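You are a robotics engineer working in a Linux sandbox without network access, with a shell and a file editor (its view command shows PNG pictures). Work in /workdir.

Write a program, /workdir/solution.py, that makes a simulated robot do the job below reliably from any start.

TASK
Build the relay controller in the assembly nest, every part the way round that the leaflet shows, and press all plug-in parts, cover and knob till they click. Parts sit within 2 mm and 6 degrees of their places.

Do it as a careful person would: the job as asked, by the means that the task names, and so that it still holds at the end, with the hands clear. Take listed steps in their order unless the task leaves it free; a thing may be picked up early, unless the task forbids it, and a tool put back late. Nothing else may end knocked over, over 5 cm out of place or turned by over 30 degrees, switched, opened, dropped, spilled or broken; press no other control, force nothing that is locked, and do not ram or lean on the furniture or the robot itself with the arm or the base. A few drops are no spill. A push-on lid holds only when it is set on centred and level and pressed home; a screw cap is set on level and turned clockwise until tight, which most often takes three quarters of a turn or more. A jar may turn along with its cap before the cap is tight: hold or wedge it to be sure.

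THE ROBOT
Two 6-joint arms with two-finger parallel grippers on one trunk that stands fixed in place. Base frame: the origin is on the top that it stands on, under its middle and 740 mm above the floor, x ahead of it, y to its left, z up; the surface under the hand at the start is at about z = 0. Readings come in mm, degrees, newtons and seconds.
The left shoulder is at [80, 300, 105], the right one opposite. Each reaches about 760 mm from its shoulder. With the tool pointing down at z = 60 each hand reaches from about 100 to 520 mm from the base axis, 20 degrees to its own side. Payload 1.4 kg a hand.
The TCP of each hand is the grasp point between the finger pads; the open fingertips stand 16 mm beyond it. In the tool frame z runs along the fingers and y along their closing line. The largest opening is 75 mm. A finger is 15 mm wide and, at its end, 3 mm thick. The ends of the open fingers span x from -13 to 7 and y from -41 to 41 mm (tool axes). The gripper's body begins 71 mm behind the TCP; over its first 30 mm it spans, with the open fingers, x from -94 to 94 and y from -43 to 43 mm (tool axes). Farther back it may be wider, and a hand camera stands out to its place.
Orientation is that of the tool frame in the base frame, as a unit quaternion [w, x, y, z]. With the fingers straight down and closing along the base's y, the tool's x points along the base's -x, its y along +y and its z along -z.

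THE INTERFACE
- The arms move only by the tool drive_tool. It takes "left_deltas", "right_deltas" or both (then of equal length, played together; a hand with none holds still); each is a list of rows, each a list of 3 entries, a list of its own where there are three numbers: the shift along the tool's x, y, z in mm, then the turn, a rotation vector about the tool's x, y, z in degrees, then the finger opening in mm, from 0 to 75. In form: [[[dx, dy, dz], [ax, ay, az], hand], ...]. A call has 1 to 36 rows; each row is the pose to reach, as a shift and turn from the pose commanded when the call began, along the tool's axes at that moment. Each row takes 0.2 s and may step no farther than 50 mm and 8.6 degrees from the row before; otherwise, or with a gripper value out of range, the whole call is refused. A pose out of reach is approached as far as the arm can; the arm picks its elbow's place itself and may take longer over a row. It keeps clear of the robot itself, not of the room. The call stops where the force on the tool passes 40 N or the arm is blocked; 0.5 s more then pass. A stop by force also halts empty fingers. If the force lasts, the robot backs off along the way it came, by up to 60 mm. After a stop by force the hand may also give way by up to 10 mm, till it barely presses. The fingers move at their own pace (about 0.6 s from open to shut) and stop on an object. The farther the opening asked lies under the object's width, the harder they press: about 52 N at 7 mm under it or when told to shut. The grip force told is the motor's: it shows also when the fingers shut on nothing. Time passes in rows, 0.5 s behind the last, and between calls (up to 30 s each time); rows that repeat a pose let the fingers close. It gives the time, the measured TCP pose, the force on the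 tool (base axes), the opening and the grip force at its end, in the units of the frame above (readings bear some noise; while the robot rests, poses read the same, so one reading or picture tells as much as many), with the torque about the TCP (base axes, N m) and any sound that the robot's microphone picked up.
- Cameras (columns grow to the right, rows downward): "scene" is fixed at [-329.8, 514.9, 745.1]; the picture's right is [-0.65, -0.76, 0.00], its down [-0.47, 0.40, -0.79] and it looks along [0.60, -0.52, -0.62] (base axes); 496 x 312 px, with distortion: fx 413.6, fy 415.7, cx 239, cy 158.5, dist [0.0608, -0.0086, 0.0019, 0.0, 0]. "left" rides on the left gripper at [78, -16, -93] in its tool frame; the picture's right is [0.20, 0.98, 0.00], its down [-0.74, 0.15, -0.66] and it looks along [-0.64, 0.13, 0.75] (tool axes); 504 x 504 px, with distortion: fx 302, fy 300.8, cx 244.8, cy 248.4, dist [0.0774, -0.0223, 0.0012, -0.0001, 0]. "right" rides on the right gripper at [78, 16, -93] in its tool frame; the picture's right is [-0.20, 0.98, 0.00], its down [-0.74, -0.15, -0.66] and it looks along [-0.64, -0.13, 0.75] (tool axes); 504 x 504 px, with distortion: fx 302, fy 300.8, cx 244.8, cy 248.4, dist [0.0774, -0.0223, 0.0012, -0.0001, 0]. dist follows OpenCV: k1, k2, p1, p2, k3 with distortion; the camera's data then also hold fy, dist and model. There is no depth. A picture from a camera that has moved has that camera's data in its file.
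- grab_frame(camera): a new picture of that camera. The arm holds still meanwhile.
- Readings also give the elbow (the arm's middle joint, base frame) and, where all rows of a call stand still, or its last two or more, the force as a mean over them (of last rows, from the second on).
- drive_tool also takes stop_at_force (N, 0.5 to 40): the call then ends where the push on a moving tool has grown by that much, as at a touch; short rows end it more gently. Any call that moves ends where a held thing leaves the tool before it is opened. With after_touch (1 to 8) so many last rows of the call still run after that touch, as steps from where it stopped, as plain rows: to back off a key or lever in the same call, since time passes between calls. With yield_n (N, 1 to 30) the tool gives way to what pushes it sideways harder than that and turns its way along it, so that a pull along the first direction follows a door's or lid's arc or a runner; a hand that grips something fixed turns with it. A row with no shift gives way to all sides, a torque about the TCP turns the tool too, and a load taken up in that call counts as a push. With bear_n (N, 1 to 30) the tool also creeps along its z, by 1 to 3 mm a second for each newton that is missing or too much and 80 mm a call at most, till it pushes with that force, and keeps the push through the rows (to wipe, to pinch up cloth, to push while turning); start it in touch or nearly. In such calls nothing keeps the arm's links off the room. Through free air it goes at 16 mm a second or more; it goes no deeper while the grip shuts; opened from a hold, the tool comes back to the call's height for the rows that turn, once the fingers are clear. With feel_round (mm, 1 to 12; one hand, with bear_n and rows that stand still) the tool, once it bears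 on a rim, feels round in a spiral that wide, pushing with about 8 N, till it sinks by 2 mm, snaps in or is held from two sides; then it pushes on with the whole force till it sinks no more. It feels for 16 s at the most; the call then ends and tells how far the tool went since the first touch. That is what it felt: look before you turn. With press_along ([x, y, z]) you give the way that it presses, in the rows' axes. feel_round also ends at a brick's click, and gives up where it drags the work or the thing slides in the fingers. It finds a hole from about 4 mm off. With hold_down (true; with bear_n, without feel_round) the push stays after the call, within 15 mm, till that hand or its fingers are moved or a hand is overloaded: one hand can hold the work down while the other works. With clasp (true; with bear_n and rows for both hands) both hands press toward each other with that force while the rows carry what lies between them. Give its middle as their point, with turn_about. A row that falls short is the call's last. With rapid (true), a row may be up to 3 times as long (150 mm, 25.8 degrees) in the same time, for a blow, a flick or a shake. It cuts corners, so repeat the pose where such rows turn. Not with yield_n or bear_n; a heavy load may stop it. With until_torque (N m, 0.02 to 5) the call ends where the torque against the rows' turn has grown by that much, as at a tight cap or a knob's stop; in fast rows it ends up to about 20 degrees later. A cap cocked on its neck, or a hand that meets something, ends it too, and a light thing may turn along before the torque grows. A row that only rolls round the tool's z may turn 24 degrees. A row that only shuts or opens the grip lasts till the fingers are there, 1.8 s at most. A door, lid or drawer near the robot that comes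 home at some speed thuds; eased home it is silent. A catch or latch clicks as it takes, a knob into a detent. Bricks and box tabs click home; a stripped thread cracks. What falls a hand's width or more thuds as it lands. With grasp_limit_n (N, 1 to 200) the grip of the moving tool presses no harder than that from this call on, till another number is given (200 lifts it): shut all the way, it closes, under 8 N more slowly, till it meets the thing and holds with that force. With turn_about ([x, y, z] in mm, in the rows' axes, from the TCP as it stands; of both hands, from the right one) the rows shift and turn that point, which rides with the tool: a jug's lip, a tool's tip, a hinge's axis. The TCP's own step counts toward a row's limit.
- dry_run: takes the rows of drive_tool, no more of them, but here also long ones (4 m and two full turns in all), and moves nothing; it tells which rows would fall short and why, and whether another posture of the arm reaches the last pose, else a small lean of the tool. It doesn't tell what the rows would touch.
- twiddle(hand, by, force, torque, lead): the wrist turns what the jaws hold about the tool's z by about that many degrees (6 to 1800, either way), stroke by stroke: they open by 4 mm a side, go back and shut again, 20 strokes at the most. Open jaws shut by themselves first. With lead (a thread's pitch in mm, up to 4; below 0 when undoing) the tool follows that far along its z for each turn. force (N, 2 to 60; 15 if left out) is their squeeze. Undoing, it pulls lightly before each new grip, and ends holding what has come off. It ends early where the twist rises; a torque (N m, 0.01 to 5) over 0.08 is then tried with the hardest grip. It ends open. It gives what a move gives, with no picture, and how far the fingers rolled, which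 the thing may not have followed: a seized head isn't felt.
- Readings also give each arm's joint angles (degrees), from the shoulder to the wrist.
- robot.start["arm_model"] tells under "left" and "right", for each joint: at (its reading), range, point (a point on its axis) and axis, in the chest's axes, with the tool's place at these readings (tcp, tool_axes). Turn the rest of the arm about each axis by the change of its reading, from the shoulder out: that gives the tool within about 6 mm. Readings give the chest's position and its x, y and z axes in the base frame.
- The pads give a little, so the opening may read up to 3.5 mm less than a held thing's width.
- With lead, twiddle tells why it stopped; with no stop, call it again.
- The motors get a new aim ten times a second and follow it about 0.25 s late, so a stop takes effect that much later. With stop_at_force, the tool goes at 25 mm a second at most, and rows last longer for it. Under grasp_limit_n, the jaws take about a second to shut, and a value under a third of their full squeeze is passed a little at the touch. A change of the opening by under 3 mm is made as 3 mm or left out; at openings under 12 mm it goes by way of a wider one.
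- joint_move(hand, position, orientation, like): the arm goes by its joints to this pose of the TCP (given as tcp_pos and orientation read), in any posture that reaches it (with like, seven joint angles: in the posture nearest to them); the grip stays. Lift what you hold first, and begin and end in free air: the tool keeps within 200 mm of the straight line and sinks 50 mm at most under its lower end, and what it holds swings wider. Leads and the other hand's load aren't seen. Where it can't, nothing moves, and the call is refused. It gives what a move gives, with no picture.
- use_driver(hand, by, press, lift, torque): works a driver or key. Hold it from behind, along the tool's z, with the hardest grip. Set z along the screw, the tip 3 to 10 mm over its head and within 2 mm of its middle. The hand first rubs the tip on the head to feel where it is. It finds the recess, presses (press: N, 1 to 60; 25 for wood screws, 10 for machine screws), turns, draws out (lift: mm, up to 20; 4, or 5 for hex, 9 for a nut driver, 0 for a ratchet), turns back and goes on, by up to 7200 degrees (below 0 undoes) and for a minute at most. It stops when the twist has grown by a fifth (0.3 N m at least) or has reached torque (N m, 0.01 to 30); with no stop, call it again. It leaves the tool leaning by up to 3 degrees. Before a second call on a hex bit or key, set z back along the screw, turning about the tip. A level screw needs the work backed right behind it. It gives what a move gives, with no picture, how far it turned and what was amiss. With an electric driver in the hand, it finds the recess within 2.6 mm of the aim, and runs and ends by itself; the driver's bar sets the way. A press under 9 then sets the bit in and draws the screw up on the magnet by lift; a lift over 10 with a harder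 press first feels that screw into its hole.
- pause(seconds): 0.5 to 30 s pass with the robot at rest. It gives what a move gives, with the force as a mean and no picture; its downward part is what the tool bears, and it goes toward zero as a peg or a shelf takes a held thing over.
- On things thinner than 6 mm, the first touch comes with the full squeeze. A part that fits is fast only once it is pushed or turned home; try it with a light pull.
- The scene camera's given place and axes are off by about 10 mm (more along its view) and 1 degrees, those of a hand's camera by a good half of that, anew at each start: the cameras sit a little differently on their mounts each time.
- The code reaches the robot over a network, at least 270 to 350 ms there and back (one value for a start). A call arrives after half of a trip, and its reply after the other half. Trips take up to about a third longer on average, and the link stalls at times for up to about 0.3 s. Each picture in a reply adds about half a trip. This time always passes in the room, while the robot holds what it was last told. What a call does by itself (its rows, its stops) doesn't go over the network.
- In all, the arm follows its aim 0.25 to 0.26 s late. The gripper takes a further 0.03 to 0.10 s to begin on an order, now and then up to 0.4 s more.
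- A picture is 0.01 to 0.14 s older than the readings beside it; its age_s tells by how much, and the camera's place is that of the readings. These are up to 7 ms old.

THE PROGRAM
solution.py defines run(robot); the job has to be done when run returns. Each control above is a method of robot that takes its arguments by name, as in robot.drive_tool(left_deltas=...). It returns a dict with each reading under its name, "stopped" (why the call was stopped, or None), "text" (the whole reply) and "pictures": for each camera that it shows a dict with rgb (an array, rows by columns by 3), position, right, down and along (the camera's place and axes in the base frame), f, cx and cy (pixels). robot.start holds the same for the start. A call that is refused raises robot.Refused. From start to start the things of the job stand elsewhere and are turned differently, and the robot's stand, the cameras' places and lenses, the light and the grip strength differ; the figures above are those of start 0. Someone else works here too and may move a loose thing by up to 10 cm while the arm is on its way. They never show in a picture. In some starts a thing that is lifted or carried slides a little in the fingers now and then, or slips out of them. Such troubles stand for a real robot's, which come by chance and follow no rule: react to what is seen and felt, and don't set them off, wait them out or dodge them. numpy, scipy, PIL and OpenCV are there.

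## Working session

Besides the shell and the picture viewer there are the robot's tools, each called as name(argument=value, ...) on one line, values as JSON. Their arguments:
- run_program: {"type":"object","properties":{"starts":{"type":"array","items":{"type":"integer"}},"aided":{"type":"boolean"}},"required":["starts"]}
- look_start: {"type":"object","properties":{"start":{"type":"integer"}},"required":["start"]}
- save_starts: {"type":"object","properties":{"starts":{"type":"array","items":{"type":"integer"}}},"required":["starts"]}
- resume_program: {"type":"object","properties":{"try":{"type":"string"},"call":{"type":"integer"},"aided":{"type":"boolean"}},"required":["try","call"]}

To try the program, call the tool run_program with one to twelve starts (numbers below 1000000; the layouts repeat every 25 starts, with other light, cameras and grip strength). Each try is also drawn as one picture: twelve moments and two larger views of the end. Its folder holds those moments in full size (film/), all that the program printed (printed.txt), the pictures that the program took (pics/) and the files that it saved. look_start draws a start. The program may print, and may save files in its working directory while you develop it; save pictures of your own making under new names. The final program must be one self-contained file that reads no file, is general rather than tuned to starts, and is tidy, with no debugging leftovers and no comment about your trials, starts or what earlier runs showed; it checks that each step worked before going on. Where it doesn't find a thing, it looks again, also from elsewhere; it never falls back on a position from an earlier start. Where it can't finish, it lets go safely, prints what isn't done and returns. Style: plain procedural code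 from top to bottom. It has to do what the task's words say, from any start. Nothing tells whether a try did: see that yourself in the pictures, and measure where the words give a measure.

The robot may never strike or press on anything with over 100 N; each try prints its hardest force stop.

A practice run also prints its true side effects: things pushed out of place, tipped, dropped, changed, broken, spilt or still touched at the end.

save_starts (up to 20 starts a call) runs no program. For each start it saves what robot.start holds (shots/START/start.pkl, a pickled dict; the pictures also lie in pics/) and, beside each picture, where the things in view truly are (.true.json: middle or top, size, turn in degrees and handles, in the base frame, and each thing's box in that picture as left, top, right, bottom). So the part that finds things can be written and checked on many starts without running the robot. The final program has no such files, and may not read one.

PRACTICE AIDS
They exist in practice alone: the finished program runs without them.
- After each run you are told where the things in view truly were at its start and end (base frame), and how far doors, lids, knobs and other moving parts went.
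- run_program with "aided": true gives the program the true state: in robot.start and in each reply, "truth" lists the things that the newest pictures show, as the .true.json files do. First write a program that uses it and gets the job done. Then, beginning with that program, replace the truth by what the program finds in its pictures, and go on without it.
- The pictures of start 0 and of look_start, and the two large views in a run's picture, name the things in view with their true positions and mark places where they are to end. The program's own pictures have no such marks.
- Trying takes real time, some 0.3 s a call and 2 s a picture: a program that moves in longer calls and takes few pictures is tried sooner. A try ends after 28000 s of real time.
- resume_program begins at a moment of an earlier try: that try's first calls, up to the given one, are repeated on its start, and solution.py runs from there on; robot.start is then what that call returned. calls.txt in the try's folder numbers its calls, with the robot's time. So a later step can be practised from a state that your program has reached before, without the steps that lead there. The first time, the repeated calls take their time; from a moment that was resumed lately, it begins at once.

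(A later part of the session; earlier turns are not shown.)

```bash
cd /workdir; cat src/10_geometry.py src/20_arms.py src/60_motion.py
```

```text
"""Builds the relay controller in the assembly nest.

Lengths are in mm and angles in radians unless degrees are named. A pose is a 4 x 4 matrix.
The world frame is the robot's base frame, levelled so that the mat lies at z = 0.
"""
import itertools

import cv2
import numpy as np
from scipy.spatial import ConvexHull
from scipy.spatial.transform import Rotation


# ---------------------------------------------------------------- poses

def pose(rotation=None, place=(0, 0, 0)):
    T = np.eye(4)
    if rotation is not None:
        T[:3, :3] = rotation
    T[:3, 3] = place
    return T


def shift(x=0, y=0, z=0):
    return pose(None, (x, y, z))


def twist(step):
    """The pose of a shift (first three numbers) and a rotation vector (last three)."""
    return pose(Rotation.from_rotvec(step[3:]).as_matrix(), step[:3])


def untwist(T):
    return np.concatenate([T[:3, 3], Rotation.from_matrix(T[:3, :3]).as_rotvec()])


def hinge(axis, angle, place=(0, 0, 0)):
    """A turn about coordinate axis 0, 1 or 2."""
    T = pose(None, place)
    i, j = (axis + 1) % 3, (axis + 2) % 3
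    T[i, i] = T[j, j] = np.cos(angle)
    T[j, i] = np.sin(angle)
    T[i, j] = -T[j, i]
    return T


def pitched(degrees):
    return hinge(1, np.radians(degrees))


def yawed(degrees):
    return hinge(2, np.radians(degrees))


def inverse(T):
    return pose(T[:3, :3].T, -T[:3, :3].T @ T[:3, 3])


def adjoint(T):
    """The matrix that turns a small twist in the frame T into the same twist in T's parent frame."""
    matrix = np.kron(np.eye(2), T[:3, :3])
    matrix[:3, 3:] = np.cross(T[:3, 3], T[:3, :3].T).T
    return matrix


def variances(spread):
    """Three spreads in mm and three in degrees, squared."""
    return np.concatenate([spread[:3], np.radians(spread[3:])]) ** 2.0


def moved(T, points):
    return points @ T[:3, :3].T + T[:3, 3]


def raised(T, height):
    return shift(z=height) @ T


def apart(A, B):
    """Distance in mm and angle in degrees between two poses."""
    step = untwist(inverse(A) @ B)
    return np.linalg.norm(step[:3]), np.degrees(np.linalg.norm(step[3:]))


def unit(vectors):
    return vectors / np.maximum(np.linalg.norm(vectors, axis=-1, keepdims=True), 1e-9)


def nearest_rotation(matrix):
    u, _, vt = np.linalg.svd(matrix)
    return u @ vt
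# ---------------------------------------------------------------- the arms

SIDE = {"left": 1, "right": -1}
OTHER = {"left": "right", "right": "left"}
LOWEST = np.radians([-148, -88, 2, -88, 2, -118])
HIGHEST = np.radians([173, 118, 175, 88, 178, 118])
JOINT_AXES = [2, 1, 1, 1, 0, 2]
SHOULDER, UPPER_ARM, FOREARM, WRIST, HAND = 20, 264, (-60, 0, 245), 74, (44, 0, 166.3)
LINK_MASSES = [(1, (0, 0, 132), 1.4), (2, (-30, 0, 122), 1.0), (3, (0, 0, 37), 0.45),
               (5, (0, 0, 16), 0.4), (5, (9, 0, 86), 0.8)]
MOUNT = {hand: pose(nearest_rotation(np.array([[0.2027 * s, -0.7387, -0.6428], [0.9792, 0.1529 * s, 0.1330 * s],
                                               [0, -0.6564, 0.7544]])), (77.5, -16 * s, -92.8))
         for hand, s in SIDE.items()}
SAG = np.radians([0, 0.035, 0.1, 0.33, 0.66, 0.07])

# What is learnt about each arm: its stand's pose, joint offsets, sag per N m and the camera's seat.
STAND, OFFSETS, GIVE, SEAT = slice(0, 6), slice(6, 12), slice(12, 18), slice(18, 24)

# Everything that the program knows at the moment; filled in by begin().
NOW = {}


def joint_signs(hand):
    return np.array([-SIDE[hand], 1, 1, 1, -SIDE[hand], -SIDE[hand]])


def chain(hand, q):
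    """The frames of the six joints and of the tool, for an arm that is exactly as read."""
    angles = joint_signs(hand) * (q - [0, 0, 0, 0, np.pi / 2, 0])
    places = [(60, 300 * SIDE[hand], 105), (SHOULDER, 0, 0), (0, 0, UPPER_ARM), FOREARM, (0, 0, WRIST), (0, 0, 0)]
    frames = [np.eye(4)]
    for axis, angle, place in zip(JOINT_AXES, angles, places):
        frames.append(frames[-1] @ hinge(axis, angle, place))
    return np.array(frames[1:] + [frames[-1] @ shift(*HAND)])


def unchain(hand, T, slack=0.0):
    """The joint angles of chain() for a tool pose, or None if it is too far off."""
    wrist = T[:3, 3] - T[:3, :3] @ HAND - (60, 300 * SIDE[hand], 105)
    heading = np.arctan2(wrist[1], wrist[0])
    R = hinge(2, -heading)[:3, :3] @ T[:3, :3]
    pitch = np.arctan2(R[0, 2], R[2, 2])
    out = np.hypot(wrist[0], wrist[1]) - SHOULDER - WRIST * np.sin(pitch)
    up = wrist[2] - WRIST * np.cos(pitch)
    forearm = np.hypot(FOREARM[0], FOREARM[2])
    cosine = (out ** 2 + up ** 2 - UPPER_ARM ** 2 - forearm ** 2) / (2 * UPPER_ARM * forearm)
    if abs(cosine) > 1 + slack:
        return None
    bend = np.arccos(np.clip(cosine, -1, 1))
    lean = np.arctan2(out, up) - np.arctan2(forearm * np.sin(bend), UPPER_ARM + forearm * np.cos(bend))
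    elbow = bend - np.arctan2(FOREARM[0], FOREARM[2])
    nod = (pitch - lean - elbow + np.pi) % (2 * np.pi) - np.pi
    angles = [heading, lean, elbow, nod, np.arcsin(np.clip(-R[1, 2], -1, 1)), np.arctan2(R[1, 0], R[1, 1])]
    return joint_signs(hand) * angles + [0, 0, 0, 0, np.pi / 2, 0]


def joint_axes(hand, frames):
    return frames[np.arange(6), :3, JOINT_AXES] * joint_signs(hand)[:, None]


def gravity_torques(hand, q):
    """N m on each joint from the arm's own weight."""
    frames = chain(hand, q)
    axes = joint_axes(hand, frames)
    torques = np.zeros(6)
    for link, centre, mass in LINK_MASSES:
        lever = (frames[link, :3, :3] @ centre + frames[link, :3, 3] - frames[:6, :3, 3])[:link + 1]
        torques[:link + 1] += 0.00981 * mass * (axes[:link + 1, 1] * lever[:, 0] - axes[:link + 1, 0] * lever[:, 1])
    return torques


def reading_error(hand, q):
    learnt = NOW["learnt"][hand]
    return learnt[OFFSETS] + learnt[GIVE] * gravity_torques(hand, q)


def true_chain(hand, q):
    """Where the joints and the tool are in the world when the joints read q."""
    return twist(NOW["learnt"][hand][STAND]) @ chain(hand, q + reading_error(hand, q))


def tool_pose(hand, q=None):
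    return true_chain(hand, NOW["joints"][hand] if q is None else q)[-1]


def camera_seat(hand):
    return MOUNT[hand] @ twist(NOW["learnt"][hand][SEAT])


def wrist_radius(q):
    """How far the wrist is ahead of the shoulder's upright axis; the robot can't follow a path across that axis."""
    upper, fore, last = np.cumsum(q[1:4])
    return SHOULDER + UPPER_ARM * np.sin(upper) + FOREARM[0] * np.cos(fore) + FOREARM[2] * np.sin(fore) + WRIST * np.sin(last)


def spare(q):
    """Degrees left to the nearest joint limit, to the stretched elbow or to the shoulder's axis."""
    return np.degrees(min((q - LOWEST).min(), (HIGHEST - q).min(), q[2] - np.radians(18), (wrist_radius(q) - 55) / 200))


def joints_for(hand, T, margin=2.0):
    """The joint readings at which the tool truly has pose T, or None if that is out of reach."""
    true = unchain(hand, inverse(twist(NOW["learnt"][hand][STAND])) @ T)
    if true is None or spare(true) < margin - 8:
        return None
    q = true - reading_error(hand, true - reading_error(hand, true))
    return q if spare(q) >= margin else None


def read_pose(reply, hand):
    w, x, y, z = reply[hand + "_orientation"]
    return pose(Rotation.from_quat([x, y, z, w]).as_matrix(), reply[hand + "_tcp_pos"])


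def note(reply):
    NOW["reply"] = reply
    NOW["clicks"] += any(sound in str(reply.get("heard")) for sound in ("snap", "click"))
    say("      heard", reply["heard"]) if "heard" in reply else None
    for hand in SIDE:
        NOW["joints"][hand] = unchain(hand, read_pose(reply, hand), slack=1)
        NOW["gap"][hand] = reply[hand + "_finger_gap"]
    return reply


def in_between(hand, path):
    """The joint path cut up into steps that drive_tool takes as rows, slower near both ends."""
    fine = [a + (b - a) * f for a, b in zip(path, path[1:]) for f in np.arange(1, 41) / 40]
    fine = np.array([path[0]] + fine)
    tools = [chain(hand, q)[-1] for q in fine]
    lengths = [max(mm / 44, degrees / 7.8, 1e-6) for mm, degrees in map(apart, tools, tools[1:])]
    way = np.concatenate([[0], np.cumsum(lengths)])
    steps = np.minimum(1.0, np.minimum(np.arange(1, 999) * 0.4, 1))
    count = next(n for n in range(1, 999) if np.minimum(steps[:n], steps[:n][::-1]).sum() >= way[-1])
    marks = np.cumsum(np.minimum(steps[:count], steps[:count][::-1]))
    return list(np.stack([np.interp(marks / marks[-1] * way[-1], way, joint) for joint in fine.T], 1))


def send(rows, opening=None, **options):
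    """Commands rows of joint angles for one or both hands; tells why the motion was cut short, if it was."""
    for hand, path in rows.items():
        mm, degrees = apart(chain(hand, NOW["command"][hand])[-1], chain(hand, path[0])[-1])
        rows[hand] = [*np.linspace(NOW["command"][hand], path[0], int(max(mm / 45, degrees / 8)) + 2)[1:], *path[1:]]
    count = max(map(len, rows.values()))
    for first in range(0, count, 36):
        arguments, ends = {}, {}
        for hand, path in rows.items():
            if opening is not None:
                NOW["opening"][hand] = opening
            back = inverse(chain(hand, NOW["command"][hand])[-1])
            part = [path[min(i, len(path) - 1)] for i in range(first, min(first + 36, count))]
            steps = [untwist(back @ chain(hand, q)[-1]) for q in part]
            arguments[hand + "_deltas"] = [[s[:3].tolist(), np.degrees(s[3:]).tolist(), float(NOW["opening"][hand])]
                                           for s in steps]
            ends[hand] = part[-1]
        stopped = note(NOW["robot"].drive_tool(**arguments, **options))["stopped"]
        if stopped:
            say("      stopped:", stopped)
            for hand in rows:
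                restate(hand)
            return stopped
        NOW["command"].update(ends)
    return None


def restate(hand):
    """Commands the pose that the hand is read at, so that the robot and the program agree on the command."""
    reply = NOW["reply"]
    NOW["command"][hand] = NOW["joints"][hand]
    note(NOW["robot"].joint_move(hand=hand, position=reply[hand + "_tcp_pos"], orientation=reply[hand + "_orientation"],
                                 like=reply[hand + "_joint angles"]))


def begin(robot):
    NOW.clear()
    NOW.update(robot=robot, joints={}, gap={}, opening={}, things={}, held={}, sightings=[], misses=[], clicks=0, doubt=0,
               chance=np.random.default_rng(0), balance={hand: np.ones(3) for hand in SIDE},
               learnt={hand: np.concatenate([np.zeros(12), SAG, np.zeros(6)]) for hand in SIDE})
    note(robot.start)
    NOW["command"] = dict(NOW["joints"])
    NOW["opening"] = {hand: min(75, round(NOW["gap"][hand])) for hand in SIDE}
# ---------------------------------------------------------------- moving

class Trouble(Exception):
    """A step went wrong, and has to be tried again."""


class NoWay(Trouble):
    """An arm can't get there without touching something."""


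LEVERS = np.array([450, 420, 330, 220, 150, 110])
FRICTION = np.radians([0.18, 0.22, 0.2, 0.3, 0.25, 0.25])
STIFFNESS = np.array([80, 80, 80, 30, 16, 15])
PARKINGS = np.radians([[turn, lean, 80 - lean, 80, 90, 0] for lean in (-28, -10) for turn in (-25, -55, -85)])


def stride(a, b):
    """About how many mm the arm sweeps between two sets of joint angles."""
    return np.linalg.norm((np.asarray(b) - a) * LEVERS, axis=-1)


def route(hand, goal, margin):
    """A path of joint angles from the hand's command to a goal that keeps some margin from everything, or None."""
    start, chance = NOW["command"][hand], NOW["chance"]
    table = np.vstack([surroundings(floor=1.6 * margin), table_of(arm_bulks(OTHER[hand], NOW["joints"][OTHER[hand]]))])
    ends = [(q, arm_leeways(hand, q, table, 60) - 1.5) for q in (start, goal)]

    def spare_room(q):
        needed = np.min([np.minimum(room + margin ** 2 / 2400 * stride(q, end), margin) for end, room in ends], 0)
        return min((arm_leeways(hand, q, table, 60) - needed).min(), wrist_radius(q) - 45)

    def clear(a, b):
        done, length = 0, stride(a, b) + 1e-6
        while done < length:
            room = spare_room(a + (b - a) * done / length)
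            if room < 0:
                return False
            done += 5 + 0.8 * room
        return True

    if clear(start, goal):
        return [start, goal]
    vias = [joints_for(hand, T) for q in (start, goal) for tool in [tool_pose(hand, q)]
            for T in (tool @ shift(z=-50), raised(tool, 45), raised(tool, 100))]
    vias += [(start + goal) / 2 - np.radians([0, lift, 0, 0, 0, 0]) for lift in (8, 20)]
    trees = [[start]], [[goal]]
    for attempt in range(100):
        via = vias[attempt] if attempt < len(vias) else (chance.dirichlet([0.6, 0.6, 0.4]) @ [start, goal, PARKINGS[0]]
                                                        + chance.normal(0, chance.uniform(0.05, 0.4), 6))
        if via is None or spare(via) < 2 or spare_room(via) < 0:
            continue
        links = [next((path for path in sorted(tree, key=lambda p: stride(p[-1], via))[:3] if clear(path[-1], via)), None) for tree in trees]
        if all(links):
            path, short = links[0] + [via] + links[1][::-1], [0]
            while short[-1] < len(path) - 1:
                short.append(next(k for k in range(len(path) - 1, 0, -1) if k == short[-1] + 1 or clear(path[short[-1]], path[k])))
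            return [path[k] for k in short]
        for tree, path in zip(trees, links):
            if path:
                tree.append(path + [via])
    return None


def travel(hand, goal, opening=None):
    """Goes through free air to some joint angles, after parking the other arm if it is in the way."""
    other = OTHER[hand]
    ends = [table_of(arm_bulks(hand, q)) for q in (NOW["joints"][hand], goal)]

    def room(q):
        return min(leeway(arm_bulks(other, q), table, 80) for table in ends)

    if other not in NOW["held"] and room(NOW["joints"][other]) < 70:
        clear = [q for q in PARKINGS if arm_leeways(other, q, surroundings()).min() > 25]
        best = max(clear + [NOW["joints"][other]], key=room)
        if room(best) > room(NOW["joints"][other]) + 10:
            drive(other, best)
    if other not in NOW["held"] and route(hand, goal, 22) is None and stride(NOW["joints"][other], PARKINGS).min() > 30:
        drive(other, PARKINGS[0])
    drive(hand, goal, opening)


def drive(hand, goal, opening=None):
    path = next(filter(None, (route(hand, goal, margin) for margin in (22, 14, 8))), None)
    if path is None:
        raise NoWay(f"there is no clear way for the {hand} arm")
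    stopped = send({hand: [row for leg in zip(path, path[1:]) for row in in_between(hand, leg)]}, opening)
    if stopped or stride(NOW["joints"][hand], goal) > 25:
        restate(hand)
        raise Trouble(f"the {hand} arm was stopped on its way: {stopped}")


def line_rows(hand, T, step):
    """Rows that take the tool straight to T, about step mm at a time, each leading by the joints' friction."""
    first = NOW["joints"][hand]
    origin = tool_pose(hand)
    change = untwist(inverse(origin) @ T)
    count = int(max(np.linalg.norm(change[:3]) / step, np.degrees(np.linalg.norm(change[3:])) / min(6, step / 2))) + 1
    rows = [joints_for(hand, origin @ twist(change * (k + 1) / count), -0.5) for k in range(count)]
    if any(q is None for q in rows):
        raise Trouble(f"the {hand} arm can't reach that far")
    return [q + FRICTION * np.tanh((q - first) / np.radians(0.15)) for q in rows]


def glide(hand, T, step=12, opening=None, **options):
    return send({hand: line_rows(hand, T, step)}, opening, **options)


def settle(hand, T, points, slack, axis=(0, 0, 1)):
    """Goes to a tool pose nearby, again and again till some points of the tool frame stray from an axis by less than slack."""
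    aim = T
    for _ in range(7):
        if glide(hand, aim, 9):
            raise Trouble(f"the {hand} hand was stopped")
        miss = moved(T, points) - moved(tool_pose(hand), points)
        if np.linalg.norm(miss - 0.6 * np.outer(miss @ axis, axis), axis=1).max() < slack:
            break
        aim = shift(*0.35 * miss.mean(0).clip(-4, 4)) @ aim
    say("   settled", _, miss.mean(0))


def bend(hand, q, point):
    """The change of the joints' command with which a point of the tool frame presses straight down with 1 N."""
    frames = true_chain(hand, q)
    torques = np.cross(joint_axes(hand, frames), moved(frames[-1], point) - frames[:6, :3, 3]) @ (0, 0, -0.001)
    return torques * (1 / STIFFNESS + SAG)


def push(hand, point, forces):
    """Presses straight down at a point of the tool frame, with one force after the other till it clicks, and lets off again."""
    start, per_newton, reached = NOW["command"][hand], bend(hand, NOW["joints"][hand], point), 0
    for force in forces:
        ramp = [*np.linspace(reached, force, int((force - reached) / 4) + 2)[1:], force]
        if send({hand: [start + newtons * per_newton for newtons in ramp]}):
            return
        reached = force
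        say("   push", force, NOW["reply"][hand + "_contact_force"])
        if NOW["clicks"] or np.linalg.norm(NOW["reply"][hand + "_contact_force"]) > 34:
            break
    send({hand: [start + share * reached * per_newton for share in (0.7, 0.4, 0.15, 0)]})


def set_jaws(hand, opening, **options):
    send({hand: [NOW["command"][hand]]}, opening, **options)
    for _ in range(3):
        before = NOW["gap"][hand]
        if abs(before - opening) < 2.5:
            break
        send({hand: [NOW["command"][hand]]})
        if abs(NOW["gap"][hand] - before) < 0.5:
            break


DOWN = pitched(180)
STANCES = [pose(Rotation.from_rotvec(np.radians(tilt) * np.array([np.cos(way), np.sin(way), 0])).as_matrix()) @ yawed(yaw) @ DOWN
           for tilt, ways in ((0, 1), (18, 6), (36, 8), (54, 8), (72, 8)) for way in np.arange(ways) * 2 * np.pi / ways
           for yaw in range(0, 360, 24)]


AIMS = unit(np.array([(0, -0.4, 1), (-0.42, -0.35, 1), (0.42, -0.35, 1), (-0.5, 0.05, 1), (0.5, 0.05, 1)]))


def viewpoints(hands, target, distance, dislike, avoid=()):
    """Some hands with joint angles, the best first, for a clear view of a point in the free part of the picture.

    dislike gives a cost, in mm of travel, for the direction from the point to the camera.
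    avoid are more (bulk, pose) to keep clear of and to look past.
    """
    options, found = [], []
    for hand, aim, stance in itertools.product(hands, AIMS, STANCES):
        camera = stance @ camera_seat(hand)
        toward = -camera[:3, :3] @ aim
        if toward[2] > 0.35:
            cost = dislike(toward) + 200 * abs(aim[0])
            options += [(cost + 600 * abs(far - 1), hand, stance, target + toward * distance * far - camera[:3, 3])
                        for far in (0.85, 1, 1.2, 1.5, 1.9)]
    tall = [(SHAPES[t["kind"]]["bulk"], t["pose"]) for t in NOW["things"].values() if SHAPES[t["kind"]]["corners"][-1, 2] > 36]
    table = np.vstack([surroundings(), table_of([(FIXTURES, np.eye(4)), *avoid])])
    blockers = table_of([(bulk, T) for bulk, T in [(FIXTURES, np.eye(4)), *avoid, *tall]
                         if bulk["padding"] or np.linalg.norm((T @ bulk["middle"])[:3] - target) > 90])
    for cost, hand, stance, place in sorted(options, key=lambda option: option[0]):
        T = pose(stance[:3, :3], place)
        q = joints_for(hand, T, 4) if place[2] > 35 else None
        if q is not None:
            eye = (T @ camera_seat(hand))[:, 3]
            sight = np.linspace(np.append(target + 50 * unit(eye[:3] - target), 1), eye, 30)
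            if (blockers @ sight.T).max(1).min() > 5 and arm_leeways(hand, q, table).min() > 22:
                found.append((cost + 0.45 * stride(q, NOW["joints"][hand]), hand, q))
        if len(found) == 40 or found and cost > min(option[0] for option in found):
            break
    return [option[1:] for option in sorted(found, key=lambda option: option[0])]


def go_to_one(postures, opening=None):
    """Goes to the first of some (hand, joint angles) that there is a way to; gives that hand, or None."""
    for hand, q in postures[:1] + postures[1::4][:3]:
        try:
            travel(hand, q, opening)
            return hand
        except NoWay:
            continue
    return None


def look_at(target, distance, dislike=lambda toward: 300 * abs(toward[2] - 0.9)):
    hand = go_to_one(viewpoints([hand for hand in SIDE if hand not in NOW["held"]], np.array(target, float), distance, dislike))
    if hand is None:
        raise Trouble("there is no place to look from")
    return snap(hand)
```

```bash
cd /workdir; cat src/80_planning.py src/85_handling.py
```

```text
# ---------------------------------------------------------------- planning grasps
# A grasp is a dict: the tool's pose in the thing's frame, the width between the jaws, and a cost.

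def pinches(aims, closing, width, angles, cost=0):
    """Grasps that put the pads on some points, close along x (0) or y (1) and lean by some angles from the top."""
    return [dict(tool=shift(*aim) @ yawed(90 - 90 * closing) @ pitched(angle) @ yawed(flip) @ DOWN @ shift(z=-11), width=width,
                 cost=cost + 0.3 * np.hypot(*aim[:2])) for aim in aims for angle in angles for flip in (0, 180)]


def toppler_grasps(kind):
    """Grasps of the top, with which the part can be built in, then of the middle and of the foot, then from top to foot."""
    half, top = SHAPES[kind]["half"], SHAPES[kind]["corners"][-1, 2]
    grasps = [grasp for closing in (1, 0)
              for z, angles, cost in [(top - 3.5, range(-36, 37, 9), 0), (top - 1.5, range(-36, 37, 9), 10),
                                      (top - 11, range(0, 360, 15), 0), (0.4 * top - 3.8, range(0, 360, 15), 3)]
              for grasp in pinches([(0, 0, z)], closing, 2 * half[closing], angles, cost + 25 * (1 - closing))]
    return grasps + [dict(grasp, tool=shift(0, 10 if kind == "fuse" else 6.5, top / 2) @ hinge(0, np.pi / 2) @ grasp["tool"])
                     for grasp in pinches([(0, 0, 0)], 1, top, range(0, 360, 15), 80)]


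LEANS = range(-60, 61, 10)
GRASPS = {kind: toppler_grasps(kind) for kind in TOPPLERS}
GRASPS.update(
    base=pinches([(x, 0, 7.5) for x in (0, -35, 35, -70, 70, -93, 93)], 1, 56, LEANS),
    board=pinches([(14.4, 0, 18)], 1, 27.4, LEANS) + pinches([(-88, 0, 11)], 1, 32, LEANS) + pinches([(88, 0, 11)], 1, 25, LEANS),
    cover=pinches([(x, 0, z) for x, z in ((0, 25), (-35, 25), (35, 25), (-64, 29), (64, 29), (-94, 8), (94, 8))], 1, 56, LEANS),
    display=pinches([(0, 0, 9.5)], 1, 44, LEANS) + pinches([(0, 0, 9.5), (0, -14, 9.5), (0, 14, 11)], 0, 40, LEANS, 10),
    knob=[dict(grasp, tool=yawed(yaw) @ grasp["tool"]) for yaw in range(0, 180, 20) for grasp in pinches([(0, 0, 10)], 1, 19.5, LEANS)])
HOVER = 32
KEEP_FREE = make_bulk([box(130, 50, (0, 50))], 500)


def lean_of(T):
    """Degrees by which the tool leans from straight down."""
    return np.degrees(np.arccos(np.clip(-T[2, 2], -1, 1)))


def strain(hand, T, gap, table, ways):
    """How awkward it is for the tool to be at T and at some poses on its way there; None where it can't be."""
    if lean_of(T) > 66:
        return None
    postures = [joints_for(hand, P, 3) for P in [T] + ways]
    if any(q is None for q in postures):
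        return None
    room = min(leeway(gripper_bulks(hand, P, gap), table, 4) for P in [T] + ways)
    links, gripper = link_bulks(true_chain(hand, postures[0])), gripper_bulks(hand, T, gap)
    if (room < 0.9 or leeway(links[2:], table) < 5 or leeway(gripper, table_of(links[:2])) < 8
            or leeway(gripper + links, table_of([(PILLARS[OTHER[hand]], np.eye(4))])) < 15):
        return None
    return 0.6 * lean_of(T) + 2 * max(0, 15 - min(map(spare, postures))) + 3 * (4 - room)


def ways_to_take(thing, T, hands=tuple(SIDE)):
    """The ways in which a thing at T can be taken, the best first: grasps with their hand and opening."""
    table, own = surroundings([thing]), table_of([(SHAPES[thing["kind"]]["bulk"], np.eye(4))])
    ways = []
    for grasp, hand in itertools.product(GRASPS[thing["kind"]], hands):
        tool = T @ grasp["tool"]
        if lean_of(tool) > 66 or joints_for(hand, tool @ shift(z=-2), 2) is None:
            continue
        for back, extra in [(0, 13), (2, 13), (0, 7), (2, 7), (3.5, 10)]:
            local = grasp["tool"] @ shift(z=-back)
            if leeway(gripper_bulks(hand, T @ local, grasp["width"] + extra)[:4], table, 2) > 0.9:
                cost = strain(hand, T @ local, grasp["width"] + extra, table, [T @ local @ shift(z=-HOVER), raised(T @ local, 25)])
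                if cost is not None and leeway(gripper_bulks(hand, local, grasp["width"] + 2), own) > 0.2:
                    ways.append(dict(grasp, tool=local, hand=hand, opening=grasp["width"] + extra,
                                     cost=grasp["cost"] + cost + 2 * back + 13 - extra + NOW["chance"].uniform(0, NOW["doubt"])))
                break
    return sorted(ways, key=lambda way: way["cost"])


def way_held(hand):
    thing = NOW["held"][hand]
    return dict(hand=hand, tool=inverse(thing["grip"]), width=thing["width"], cost=0, held=True)


def placing_strain(thing, way, T, height):
    """The strain of lowering a thing that is held in some way to T, from some height, and of letting go of it there."""
    tool = T @ way["tool"]
    return strain(way["hand"], tool, way["width"] + 6, surroundings([thing]), [raised(tool, height), tool @ shift(z=-20)])


def seating_strain(thing, way, seat, height):
    """The strain of building a thing in, or None if it can't be built in as it is held."""
    tool, pads, lenient = seat @ way["tool"], moved(way["tool"], np.array([0, 0, 11])), "held" in way
    if lean_of(tool) > 38 + 8 * lenient or np.hypot(*pads[:2]) > 37 + 8 * lenient:
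        return None
    room = leeway(gripper_bulks(way["hand"], tool, way["width"] - 3)[:4], surroundings([thing]), 4)
    cost = placing_strain(thing, way, seat, height) if room > 1.8 - 1.5 * lenient else None
    return cost if cost is None else cost + 8 * (4 - room)


MEETING_PLACES = [(290, 0, 190), (240, 0, 220), (300, 70, 170), (300, -70, 170), (340, 0, 240)]


def meeting(thing, giving, taking):
    """Where a thing can pass from one hand to the other, or None."""
    giver, taker = giving["hand"], taking["hand"]
    for back in (0, 12, HOVER):
        if leeway(gripper_bulks(taker, taking["tool"] @ shift(z=-back), taking["width"] + 10),
                  table_of(gripper_bulks(giver, giving["tool"], giving["width"])), 6) < (2.5 if "held" in giving else 4):
            return None
    options = []
    for place, stance in itertools.product(MEETING_PLACES, STANCES):
        T = pose(stance[:3, :3] @ taking["tool"][:3, :3].T, place)
        if lean_of(T @ giving["tool"]) < 105:
            postures = [unchain(giver, T @ giving["tool"]), unchain(taker, T @ taking["tool"])]
            if all(q is not None and spare(q) > 6 for q in postures):
                options.append((-min(25, *map(spare, postures)) + 0.01 * stride(postures[0], PARKINGS[0]), len(options), T))
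    table = surroundings([thing], 20)
    for _, _, T in sorted(options)[:25]:
        postures = [(way["hand"], joints_for(way["hand"], T @ way["tool"] @ shift(z=-back), 4))
                    for way in (giving, taking) for back in (0, HOVER + 5)]
        if all(q is not None and arm_leeways(hand, q, table).min() > 20 for hand, q in postures):
            links = [link_bulks(true_chain(hand, q)) for hand, q in postures[::2]]
            if min(leeway(links[k], table_of(arm_bulks(*postures[2 - 2 * k]))) for k in (0, 1)) > 25:
                return T
    return None


def plan_carry(thing, ways, seat, height):
    """One of some ways to hold a thing that gets it into its seat, and where and how to pass it on if that is needed."""
    direct = [(way["cost"] + cost, k) for k, way in enumerate(ways) for cost in [seating_strain(thing, way, seat, height)] if cost is not None]
    if direct:
        return ways[min(direct)[1]], None, None
    ways = [way for way in ways if way["cost"] < 75]
    if thing["kind"] not in TOPPLERS or not ways:
        return None
    takers = [dict(grasp, hand=hand, opening=grasp["width"] + 10) for grasp in GRASPS[thing["kind"]][:36] for hand in SIDE]
    takers = [dict(way, cost=way["cost"] + cost + NOW["chance"].uniform(0, NOW["doubt"] / 2))
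              for way in takers for cost in [seating_strain(thing, way, seat, height)] if cost is not None]
    pairs = [(giving, taking) for giving in ways for taking in takers if giving["hand"] != taking["hand"]]
    for giving, taking in sorted(pairs, key=lambda pair: pair[0]["cost"] + 2 * pair[1]["cost"])[:400]:
        place = meeting(thing, giving, taking)
        if place is not None:
            return giving, place, taking
    return None


def free_places(thing, rest):
    """Poses in which a thing could rest on the mat, clear of the nest and of everything else; the handiest first."""
    shape, nest = SHAPES[thing["kind"]], NOW["things"]["nest"]["pose"]
    table = np.vstack([surroundings([thing], -100), table_of([(KEEP_FREE, nest)])])
    places = []
    for x, y, yaw in NOW["chance"].uniform((170, -450, 0), (560, 450, 360), (700, 3)):
        T = shift(x, y) @ yawed(yaw) @ shift(*-moved(rest, shape["middle"])[:2]) @ rest
        room = leeway([(shape["bulk"], T)], table, 50)
        if room > 14 and (np.abs(moved(inverse(nest), T[:3, 3])[:2]) < (450, 240)).all():
            places.append((abs(x - 330) + 0.5 * abs(y) - 6 * room, len(places), T))
    return [T for _, _, T in sorted(places)]


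def plan_move(thing, ways, seat, height):
    """One of some ways to hold a thing and a free place to lay it: one from which it can go to its seat, if possible."""
    fallback, tested = None, 0
    for T in free_places(thing, min(RESTS[thing["kind"]], key=lambda rest: lean_of(rest @ ways[0]["tool"]) - 30 * (rest[2, 0] != 0))):
        way = next((way for way in ways if placing_strain(thing, way, T, 25) is not None), None)
        if way:
            fallback, tested = fallback or (way, T), tested + 1
            if plan_carry(thing, ways_to_take(thing, T), seat, height):
                return way, T
        if tested > 12:
            break
    return fallback


def top_of(thing):
    """The spot on a thing to press on."""
    shape, T = SHAPES[thing["kind"]], thing["pose"]
    spot = {"board": (14.4, 0, 26.3), "display": (0, 11, 20.3)}.get(thing["kind"])
    return moved(T, np.array(spot)) if spot else np.append(middle_of(thing)[:2], moved(T, shape["corners"])[:, 2].max())


def plan_touch(thing, spot, step, leans):
    """The best hand and tool pose that put the shut fingertips on a spot of a thing and can then go some step, or None."""
    table, own = surroundings([thing]), table_of([(SHAPES[thing["kind"]]["bulk"], thing["pose"])])
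    options = []
    for hand, lean, bearing, roll in itertools.product(SIDE, leans, (0, -20, 20, -50, 50, -90, 90, 180), range(0, 360, 30)):
        heading = np.degrees(np.arctan2(spot[1] - 300 * SIDE[hand], spot[0] - 60))
        T = shift(*spot) @ yawed(heading + bearing) @ pitched(-lean) @ yawed(roll) @ DOWN @ shift(z=-16)
        q = unchain(hand, T)
        if q is not None and spare(q) > -3:
            options.append((0.5 * lean + 2 * max(0, 15 - spare(q)) + NOW["chance"].uniform(0, 1 + NOW["doubt"]), hand, T))
    for _, hand, T in sorted(options, key=lambda option: option[0]):
        tools = [raised(T, 3), raised(T, 20), shift(*step) @ raised(T, 3)]
        postures = [joints_for(hand, tool, 1) for tool in tools]
        if (all(q is not None and arm_leeways(hand, q, table, 5, 0).min() > 3 for q in postures)
                and leeway(gripper_bulks(hand, raised(T, 7), 0), own) > 0):
            return hand, T
    return None


def plan_drag(thing):
    """A hand, a pose of its shut fingertips on a thing, and a step that drags the thing toward the open mat; or None."""
    bulk, T, table = SHAPES[thing["kind"]]["bulk"], thing["pose"], surroundings([thing], -100)
    room, steps = leeways([(bulk, T)], table, 6), []
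    for angle, length in itertools.product(np.radians(range(0, 360, 20)), (40, 75)):
        step = length * np.array([np.cos(angle), np.sin(angle), 0])
        if all((leeways([(bulk, shift(*step * part) @ T)], table, 6) > room - 1).all() for part in (0.25, 0.5, 0.75, 1)):
            reach = min(np.linalg.norm((middle_of(thing) + step)[:2] - (80, 300 * side)) for side in (-1, 1))
            steps.append((abs(reach - 350) - leeway([(bulk, shift(*step) @ T)], table, 70) + NOW["chance"].uniform(0, NOW["doubt"]), step))
    for _, step in sorted(steps, key=lambda option: option[0])[:8]:
        touch = plan_touch(thing, top_of(thing) - 3 * unit(step), step, (0, 15, 30, 42, 50, 56, 62, 68, 75))
        if touch:
            return *touch, step
    return None
# ---------------------------------------------------------------- handling

FINGERTIPS = np.array([(0, 0, 16.0)])


def follow_hands():
    for hand, thing in NOW["held"].items():
        thing["pose"] = tool_pose(hand) @ thing["grip"]


def sight(thing, picture, spread=(2.5, 2.5, 1.5, 1, 1, 2)):
    """A thing's pose as one picture shows it, and the share of its edges that were found."""
    follow_hands()
    T, quality, _ = fit(views_of(thing["name"], [picture]), SHAPES[thing["kind"]], thing["pose"], spread, (7, 4, 2.5, 1.4, 0.8))
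    return T, quality


def sight_held(hand, pictures=()):
    """Learns how a thing sits between the fingers, even if it has slid: from some pictures, or from a new one of that hand."""
    firm = (2, 2, 2, 1, 1.5, 1) if pictures else (2, 0.6, 2, 0.7, 0.5, 0.7)
    pictures = pictures or [snap(hand)]
    thing, pads = held_by(hand), tool_pose(hand) @ shift(z=10)
    follow_hands()
    views, fits, stereo = views_of(thing["name"], pictures), [], len(pictures) > 1
    for attempt in range(13):
        slid = twist(NOW["chance"].normal(size=6) * (4, 0, 4, 0, 0.15, 0) * (attempt > 1))
        T, quality, sightings = fit(views, SHAPES[thing["kind"]], pads @ slid @ inverse(pads) @ thing["pose"],
                                    (3, firm[1], 3, 2, 5, 2) if attempt else firm, (7, 4, 2.5, 1.4, 0.8), pads, (0.25, 2.5 * stereo))
        doubt = 1 + 0.12 * bool(attempt) + (apart(T, thing["pose"])[1] / (40 if stereo else 10)) ** 2
        fits.append((sum(s["found"] - 0.3 * s["sought"] for s in sightings) / doubt, T, quality, sightings))
        if attempt and fits[0][2] > 0.66:
            break
    _, T, quality, sightings = max(fits, key=lambda result: result[0])
    say("   held q %.2f" % quality, [round(float(s["found"] / s["sought"]), 2) for s in sightings], np.round(untwist(inverse(pads) @ T @ inverse(thing["pose"]) @ pads) * [1, 1, 1, 57, 57, 57], 1), len(fits))
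    if quality < 0.3:
        raise Trouble(f"the {thing['name']} doesn't sit between the fingers as it should")
    thing.update(pose=T, grip=inverse(tool_pose(hand)) @ T)


def held_by(hand):
    """The thing that a hand holds. If it has slipped out, it is thought to lie below the hand."""
    thing = NOW["held"][hand]
    if NOW["gap"][hand] < 0.5 * thing["width"]:
        T, table = tool_pose(hand) @ thing["grip"], surroundings()
        del NOW["held"][hand]
        if T[2, 2] < 0.9:
            T = shift(*T[:3, 3]) @ RESTS[thing["kind"]][0]
        while leeway([(SHAPES[thing["kind"]]["bulk"], T)], table) > 0.5:
            T = raised(T, -1)
        record(thing["name"], T)
        raise Trouble(f"the {thing['name']} slipped out of the fingers")
    return thing


def reach(hand, T, opening=None):
    """Goes through free air to a tool pose."""
    q = joints_for(hand, T, 0)
    if q is None:
        raise Trouble(f"the {hand} arm can't reach that far")
    if stride(q, NOW["joints"][hand]) > 40:
        travel(hand, q, opening)
    else:
        glide(hand, T, opening=opening)


def close_on(thing, way):
    """Brings the open fingers round a thing, by sight, and closes them; gives its pose in the tool frame."""
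    hand, T = way["hand"], thing["pose"]
    for _ in range(3):
        reach(hand, T @ way["tool"] @ shift(z=-HOVER), way["opening"])
        T, quality = sight(thing, snap(hand), (4, 4, 4, 0.7, 0.7, 0.7) if "grip" in thing else (2.5, 2.5, 1, 0.7, 0.7, 1.5))
        off = untwist(inverse(tool_pose(hand) @ shift(z=HOVER)) @ T @ way["tool"])
        say("   hover q %.2f" % quality, np.round(off * [1, 1, 1, 57, 57, 57], 1))
        if quality < 0.4:
            raise Trouble(f"the {thing['name']} isn't where it was")
        if np.linalg.norm(off[:2]) < 7:
            break
    tool = T @ way["tool"]
    settle(hand, tool @ shift(z=-19), FINGERTIPS, 1.8, tool[:3, 2])
    for short in (0, 3.5):
        glide(hand, tool @ shift(z=-short), 7)
        if 2 < apart(tool @ shift(z=-short), tool_pose(hand))[0] < 6:
            glide(hand, tool @ shift(z=-short))
        off = untwist(inverse(tool) @ tool_pose(hand))
        if off[2] < -6 or abs(off[0]) > 4.5:
            break
        set_jaws(hand, 0, grasp_limit_n=45)
        say("   closed", np.round(off * [1, 1, 1, 57, 57, 57], 1), NOW["gap"][hand], way["width"])
        if -4 < NOW["gap"][hand] - way["width"] < 1:
            return shift(-off[0], 0, -off[2]) @ inverse(way["tool"])
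        if "grip" not in thing:
            break
        set_jaws(hand, way["opening"])
    draw_back(hand, way["opening"], HOVER)
    raise Trouble(f"the fingers missed the {thing['name']}")


def draw_back(hand, opening, distance):
    set_jaws(hand, opening)
    glide(hand, tool_pose(hand) @ shift(z=-distance))


def take(thing, way):
    """Picks a thing up."""
    hand = way["hand"]
    grip = close_on(thing, way)
    NOW["held"][hand] = record(thing["name"], thing["pose"])
    NOW["held"][hand].update(grip=grip, width=way["width"])
    glide(hand, raised(tool_pose(hand), 25))
    sight_held(hand)


def pass_on(giver, place, taking):
    """Passes the held thing to the other hand."""
    thing = held_by(giver)
    reach(giver, place @ inverse(thing["grip"]))
    sight_held(giver)
    grip = close_on(thing, taking)
    opening = thing["width"] + 12
    thing.update(grip=grip, width=taking["width"])
    NOW["held"] = {taking["hand"]: thing}
    draw_back(giver, opening, HOVER)
    sight_held(taking["hand"])


def let_go(hand, T):
    """Opens the fingers and draws them back; the thing is thought to stay at T."""
    thing = NOW["held"].pop(hand)
    placed = record(thing["name"], T)
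    draw_back(hand, thing["width"] + 7, 20)
    return placed


def lay_down(hand, T):
    reach(hand, raised(T, 25) @ inverse(held_by(hand)["grip"]))
    sight_held(hand)
    glide(hand, raised(T, -1) @ inverse(held_by(hand)["grip"]), 6)
    let_go(hand, T)


def drag(thing, hand, T, step):
    """Presses on a thing with the shut fingertips and pulls it along."""
    reach(hand, raised(T, 20), 0)
    seen, quality = sight(thing, snap(hand))
    if quality < 0.3:
        raise Trouble(f"the {thing['name']} isn't where it was")
    T = shift(*(seen - thing["pose"])[:3] @ np.append(SHAPES[thing["kind"]]["middle"], 1)) @ T
    settle(hand, raised(T, 9), FINGERTIPS, 2)
    glide(hand, T, 4)
    rows = line_rows(hand, shift(*step) @ tool_pose(hand), 5)
    rows = [(rows[0], force) for force in (2, 4, 6, 8)] + [(q, 8) for q in rows] + [(rows[-1], force) for force in (8, 5, 2, 0)]
    send({hand: [q + force * bend(hand, q, FINGERTIPS[0]) for q, force in rows]})
    record(thing["name"], shift(*0.85 * step) @ thing["pose"])
    glide(hand, tool_pose(hand) @ shift(z=-20) @ shift(*inverse(T)[:3, 2] * 15))
```

```bash
cd /workdir; cat src/90_job.py src/35_bulk.py
```

```text
# ---------------------------------------------------------------- the job

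# For each part: its seat in the nest's frame; the heights above the seat at which it is lined up, the last one a little
# above where it would be stopped if it missed; and the height below which it must have found its way in.
SEATS = {"base": (shift(z=8), (18, 10.5), 5),
         "board": (shift(z=14), (19, 10.5), 5),
         "yellow relay": (shift(RELAY_XS[0], 0, 16), (16, 9), 5),
         "teal relay": (shift(RELAY_XS[1], 0, 16), (16, 9), 5),
         "second yellow relay": (shift(RELAY_XS[2], 0, 16), (16, 9), 5),
         "fuse": (shift(FUSE_X, 0, 16.3), (16, 9), 4.8),
         "display": (shift(48, 0, 29.5), (17, 9.5), 5.3),
         "cover": (shift(z=16), (58, 22, 14), 5),
         "knob": (shift(48, -12, 56), (17, 10), 5.5),
         "orange plug": (shift(88, 0, 23.8), (18, 11), 6.7),
         "green plug": (shift(-88, 0, 23.8) @ yawed(180), (18, 11), 6.7)}
LAID_IN = ("base", "board")
ATTEMPTS = 4
SEARCH = [(0, 0), (0, 0), (1.2, 0), (-1.2, 0), (0, 0.9), (0, -0.9), (1.8, 0.6), (-1.8, -0.6), (0.8, -1.4), (-0.8, 1.4)]


def seat_of(name):
    return NOW["things"]["nest"]["pose"] @ SEATS[name][0]


def anchor(name, picture):
    """Corrects where an arm is thought to stand, so that a part's seat lies where its picture shows it; tells if it shows.

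    The fit goes first by the nest with all that is built in, then by what takes the part, which has some play in the nest.
    """
    nest, learnt = NOW["things"]["nest"]["pose"], NOW["learnt"][picture["hand"]]
    built = [part for part in PARTS if NOW["things"].get(part, {}).get("built")]
    stages = [(["nest"] + built, (2.5, 2.5, 1.5, 0.5, 0.5, 0.7), (7, 4, 2.5, 1.4, 0.8)),
              (built[1:] or built, (1, 1, 0.3, 0.1, 0.1, 0.4), (3, 2, 1.3, 0.8))]
    for names, spread, widths in stages[:1 + (bool(built) and name != "cover")]:
        follow_hands()
        shape = joined([(SHAPES[kind_of(each)], inverse(nest) @ NOW["things"][each]["pose"]) for each in names])
        T, quality, sightings = fit(views_of(names, [picture]), shape, nest, spread, widths, pose(None, seat_of(name)[:3, 3]))
        say("   anchor", picture["hand"], "q %.2f" % quality, sightings and round(sightings[0]["found"]), (inverse(seat_of(name)) @ T @ SEATS[name][0])[:3, 3])
        if quality < 0.4 or sightings[0]["found"] < 40:
            return names[0] != "nest"
        learnt[STAND] = untwist(nest @ inverse(T) @ twist(learnt[STAND]))
    return True


def post_watch(hand, name):
    """Puts the free hand's camera where it sees a part's seat from the side, as one camera can't judge depth."""
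    seat, grip = seat_of(name), NOW["held"][hand]["grip"]
    postures = [NOW["joints"][hand], joints_for(hand, seat @ inverse(grip), -2)]
    own = unit((seat @ inverse(grip) @ camera_seat(hand) - seat)[:3, 3])

    def dislike(toward):
        return 500 / np.linalg.norm(np.cross(toward, own)) + 300 * abs(toward @ seat[:3, 0]) + 400 * abs(toward[2] - 0.55)

    avoid = [bulk for q in postures if q is not None for bulk in arm_bulks(hand, q)]
    go_to_one(viewpoints([OTHER[hand]], seat[:3, 3], 190, dislike, avoid), 0)


def watch(hand, name):
    """Learns from both cameras how far the held part is from its seat; gives that sideways and upward, at most."""
    pictures = [picture for picture in (snap(hand), snap(OTHER[hand])) if anchor(name, picture)]
    if not pictures:
        raise Trouble(f"the seat of the {name} isn't where it was")
    sight_held(hand, pictures)
    thing, seat = NOW["held"][hand], seat_of(name)
    say("   watch", np.round(untwist(inverse(seat) @ thing["pose"]) * [1, 1, 1, 57, 57, 57], 1))
    underside = SHAPES[thing["kind"]]["corners"][::2] * (name != "knob")
    off = moved(thing["pose"], underside) - moved(seat, underside)
    return np.linalg.norm(off[:, :2], axis=1).max(), off[:, 2].max()


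def ways_to_hold(thing):
    return [way_held(hand) for hand in NOW["held"]] or ways_to_take(thing, thing["pose"])


def put_aside(thing):
    """Lays a part on a free place, from which it can be built in; if the fingers can't get round it, drags it a little."""
    name, ways = thing["name"], ways_to_hold(thing)[:12]
    move = ways and plan_move(thing, ways, seat_of(name), SEATS[name][1][0])
    pull = not move and not NOW["held"] and plan_drag(thing)
    say("move", name, move and (move[0]["hand"], move[0].get("cost"), move[1][:3, 3]), pull and (pull[0], lean_of(pull[1]), pull[2]))
    if pull:
        drag(thing, *pull)
    elif move:
        if not NOW["held"]:
            take(thing, move[0])
        lay_down(move[0]["hand"], move[1])
    else:
        raise Trouble(f"the {name} can't be moved")


def clear_nest():
    """Moves the parts that lie on the nest or against it."""
    nest = NOW["things"]["nest"]
    for _ in range(6):
        picture = look_at(middle_of(nest), 260)
        refresh(picture)
        gather(PARTS, [picture])
        zone = table_of([(KEEP_FREE, nest["pose"])])

        def in_the_way(name):
            return leeway([(SHAPES[kind_of(name)]["bulk"], NOW["things"][name]["pose"])], zone) < 0

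        names = [name for name in PARTS[1:] if name in NOW["things"] and in_the_way(name)]
        if not names:
            return
        for name in names:
            thing = locate(name)
            if in_the_way(name):
                put_aside(thing)
    raise Trouble("the nest can't be cleared")


def fetch(name):
    """Gets a part into a hand that can build it in, by way of the other hand or of another place if need be; gives that hand."""
    for _ in range(10):
        thing = NOW["things"][name] if NOW["held"] else locate(name)
        way, place, taking = plan_carry(thing, ways_to_hold(thing), seat_of(name), SEATS[name][1][0]) or (None, None, None)
        say("carry", name, way and (way["hand"], round(way["cost"])), taking and round(taking["cost"]))
        if way is None:
            put_aside(thing)
        elif not NOW["held"]:
            mark("plan " + name)
            take(thing, way)
        elif taking:
            pass_on(way["hand"], place, taking)
        else:
            return way["hand"]
    raise Trouble(f"the {name} can't be brought to its seat")


def insert(hand, name):
    """Sets the held part down on its seat, here and there till it sinks in; then presses it home and lets go of it."""
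    thing, seat, (_, heights, entered) = held_by(hand), seat_of(name), SEATS[name]
    underside = SHAPES[thing["kind"]]["corners"][::2]
    reach(hand, raised(seat, heights[0]) @ inverse(thing["grip"]))
    post_watch(hand, name)
    for attempt, offset in enumerate(SEARCH):
        aim = seat @ shift(*offset)
        for height in heights[-1 if attempt else 0:]:
            watch(hand, name)
            settle(hand, raised(aim, height) @ inverse(thing["grip"]), moved(thing["grip"], underside), 0.9 if height == heights[-1] else 2.5)
        mark("lined " + name)
        glide(hand, raised(aim, -1.5) @ inverse(thing["grip"]), 3)
        sideways, upward = watch(hand, name)
        for _ in range(2 if upward < entered or sideways < 2 or attempt % 2 else 0):
            if not NOW["clicks"]:
                push(hand, moved(thing["grip"], np.zeros(3)), [8] if name in LAID_IN else [22, 28, 32])
                sideways, upward = (0, 0) if NOW["clicks"] else watch(hand, name)
            if upward > entered or name in LAID_IN:
                break
        if NOW["clicks"] or sideways < 3 and upward < (3 if name in LAID_IN else entered - 1):
            let_go(hand, seat)["built"] = True
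            return
        glide(hand, raised(tool_pose(hand), heights[-1] + 1 - upward), 4)
    glide(hand, raised(tool_pose(hand), heights[0] - heights[-1]))
    raise Trouble(f"the {name} doesn't go in")


def press_home(name):
    """Presses on a part in its seat with the shut fingertips."""
    thing = NOW["things"][name]
    touch = plan_touch(thing, top_of(thing), (0, 0, 0), (0, 12, 24))
    if touch is None:
        raise Trouble(f"the {name} can't be pressed")
    hand, T = touch
    reach(hand, raised(T, 20), 0)
    anchor(name, snap(hand))
    settle(hand, raised(T, 8), FINGERTIPS, 1.5)
    glide(hand, T, 4)
    push(hand, FINGERTIPS[0], [22, 28, 32])
    glide(hand, raised(T, 20))


def build_in(name):
    """Takes the next step with a part; tells whether it is now built in for good."""
    if NOW["things"].get(name, {}).get("built"):
        press_home(name)
    else:
        if name == "base":
            clear_nest()
        hand = fetch(name)
        mark("held " + name)
        NOW["clicks"] = 0
        insert(hand, name)
    return name in LAID_IN or NOW["clicks"] > 0


def free_hands():
    """Lays aside what is still held."""
    for hand in list(NOW["held"]):
        set_jaws(hand, 0)
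        put_aside(held_by(hand))


def assemble(name):
    for attempt in range(ATTEMPTS):
        try:
            NOW["doubt"] = 12 * attempt
            calibrate()
            free_hands()
            if build_in(name):
                mark("built " + name)
                return True
        except (Trouble, NOW["robot"].Refused) as trouble:
            say("TROUBLE", trouble)
            mark("trouble " + name)
    return False
# ---------------------------------------------------------------- keeping clear
# What moves is a list of (bulk, pose). What it must keep clear of is a table of planes, 12 for each convex solid.

LINKS = [(frame, make_bulk([cloud], 45, 8)) for frame, cloud in [
    (0, box(40, 40, (-90, 35))), (1, box(33, 40, (-33, 297))), (2, box(33, 38, 33) + box((-90, -30), 33, (30, 70))),
    (2, box((-90, -30), 36, (30, 275))), (3, box((-98, 35), 33, (20, 105))), (4, box(32, 32, (-30, 60)))]]
FIXTURES = make_bulk([box((14, 86), span(300 * side, 100), (0, 22)) for side in (-1, 1)]
                     + [drum(0, 0, 54, (0, 75), 10), drum(0, 0, 34, (0, 900), 8)], 200, 3)
PILLARS = {hand: make_bulk([drum(60, 300 * side, 60, (0, 420), 10)], 200) for hand, side in SIDE.items()}
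FLOOR = make_bulk([box(2000, 2000, (-100, 0))], 4000)
WALL = make_bulk([box(2000, (100, 200), 2000)], 4000)
MARK = make_bulk([box((-125, -111), 10, (7, 9))])
RAIL = make_bulk([box((-94, 7), 43, (-84, -64)), box((-80, 2), 43, (-102, -84))], 18, 3)
MOTOR = make_bulk([drum(-44, 0, 31, (-170, -100), 10)], 25, 4)
LENS = make_bulk([box(12, 12, (-28, 2))], 10, 3)
STALK = make_bulk([box((-16, 78), 6, (-122, -104))], 15, 3)


def finger_bulks(side):
    sections = [[(x, side * y, z) for x in (back, 6.7) for y in (inner, outer)] for z, back, inner, outer in FINGER + [(-74, -94, 4.5, 25)]]
    clouds = [a + b for a, b in zip(sections, sections[1:])]
    return make_bulk(clouds[:3], 4), make_bulk([clouds[3], clouds[4], clouds[5] + clouds[6]], 12, 1)


FINGERS = [(bulk, side) for side in (-1, 1) for bulk in finger_bulks(side)]


def link_bulks(frames):
    return [(bulk, frames[frame]) for frame, bulk in LINKS]


def gripper_bulks(hand, T, gap):
    """The four pieces of the fingers, then the rest of a gripper whose tool is at T."""
    return ([(bulk, T @ shift(y=side * gap / 2)) for bulk, side in FINGERS]
            + [(RAIL, T), (MOTOR, T), (LENS, T @ camera_seat(hand)), (STALK, T @ shift(y=-10 * SIDE[hand]))])


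def held_bulks(hand, T):
    thing = NOW["held"].get(hand)
    return [(SHAPES[thing["kind"]]["bulk"], T @ thing["grip"])] if thing else []


def arm_bulks(hand, q, gap=None):
    frames = true_chain(hand, q)
    return gripper_bulks(hand, frames[-1], NOW["gap"][hand] if gap is None else gap) + held_bulks(hand, frames[-1]) + link_bulks(frames)


def table_of(placed):
    return np.vstack([bulk["planes"] @ inverse(T) for bulk, T in placed])


def surroundings(skip=(), floor=0):
    """The table of the mat, the robot's fixed parts, the wall behind the leaflet and all things at rest but those to skip."""
    things = [t for t in NOW["things"].values() if not any(t is other for other in [*skip, *NOW["held"].values()])]
    return table_of([(FLOOR, shift(z=floor)), (FIXTURES, np.eye(4))] + [(SHAPES[t["kind"]]["bulk"], t["pose"]) for t in things]
                    + [(WALL, t["pose"]) for t in things if t["kind"] == "leaflet"])


def leeways(movers, table, most=30.0):
    """For each solid of a table, about how near the movers come to it, up to most."""
    gaps = np.full(len(table), float(most))
    for bulk, T in movers:
        near = np.flatnonzero((table @ (T @ bulk["middle"])).max(1) < bulk["radius"] + most)
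        if len(near):
            gaps[near] = np.minimum(gaps[near], (table[near] @ T @ bulk["skin"]).max(1).min(1) - bulk["padding"])
    return gaps


def leeway(movers, table, most=30.0):
    return leeways(movers, table, most).min()


def arm_leeways(hand, q, table, most=30.0, gap=None):
    """leeways() of a whole arm, with those of its hand from its own shoulder and upper arm at the end."""
    movers = arm_bulks(hand, q, gap)
    return np.append(leeways(movers[:-6] + movers[-4:], table, most), leeways(movers[:-6], table_of(movers[-6:-4]), most))
```

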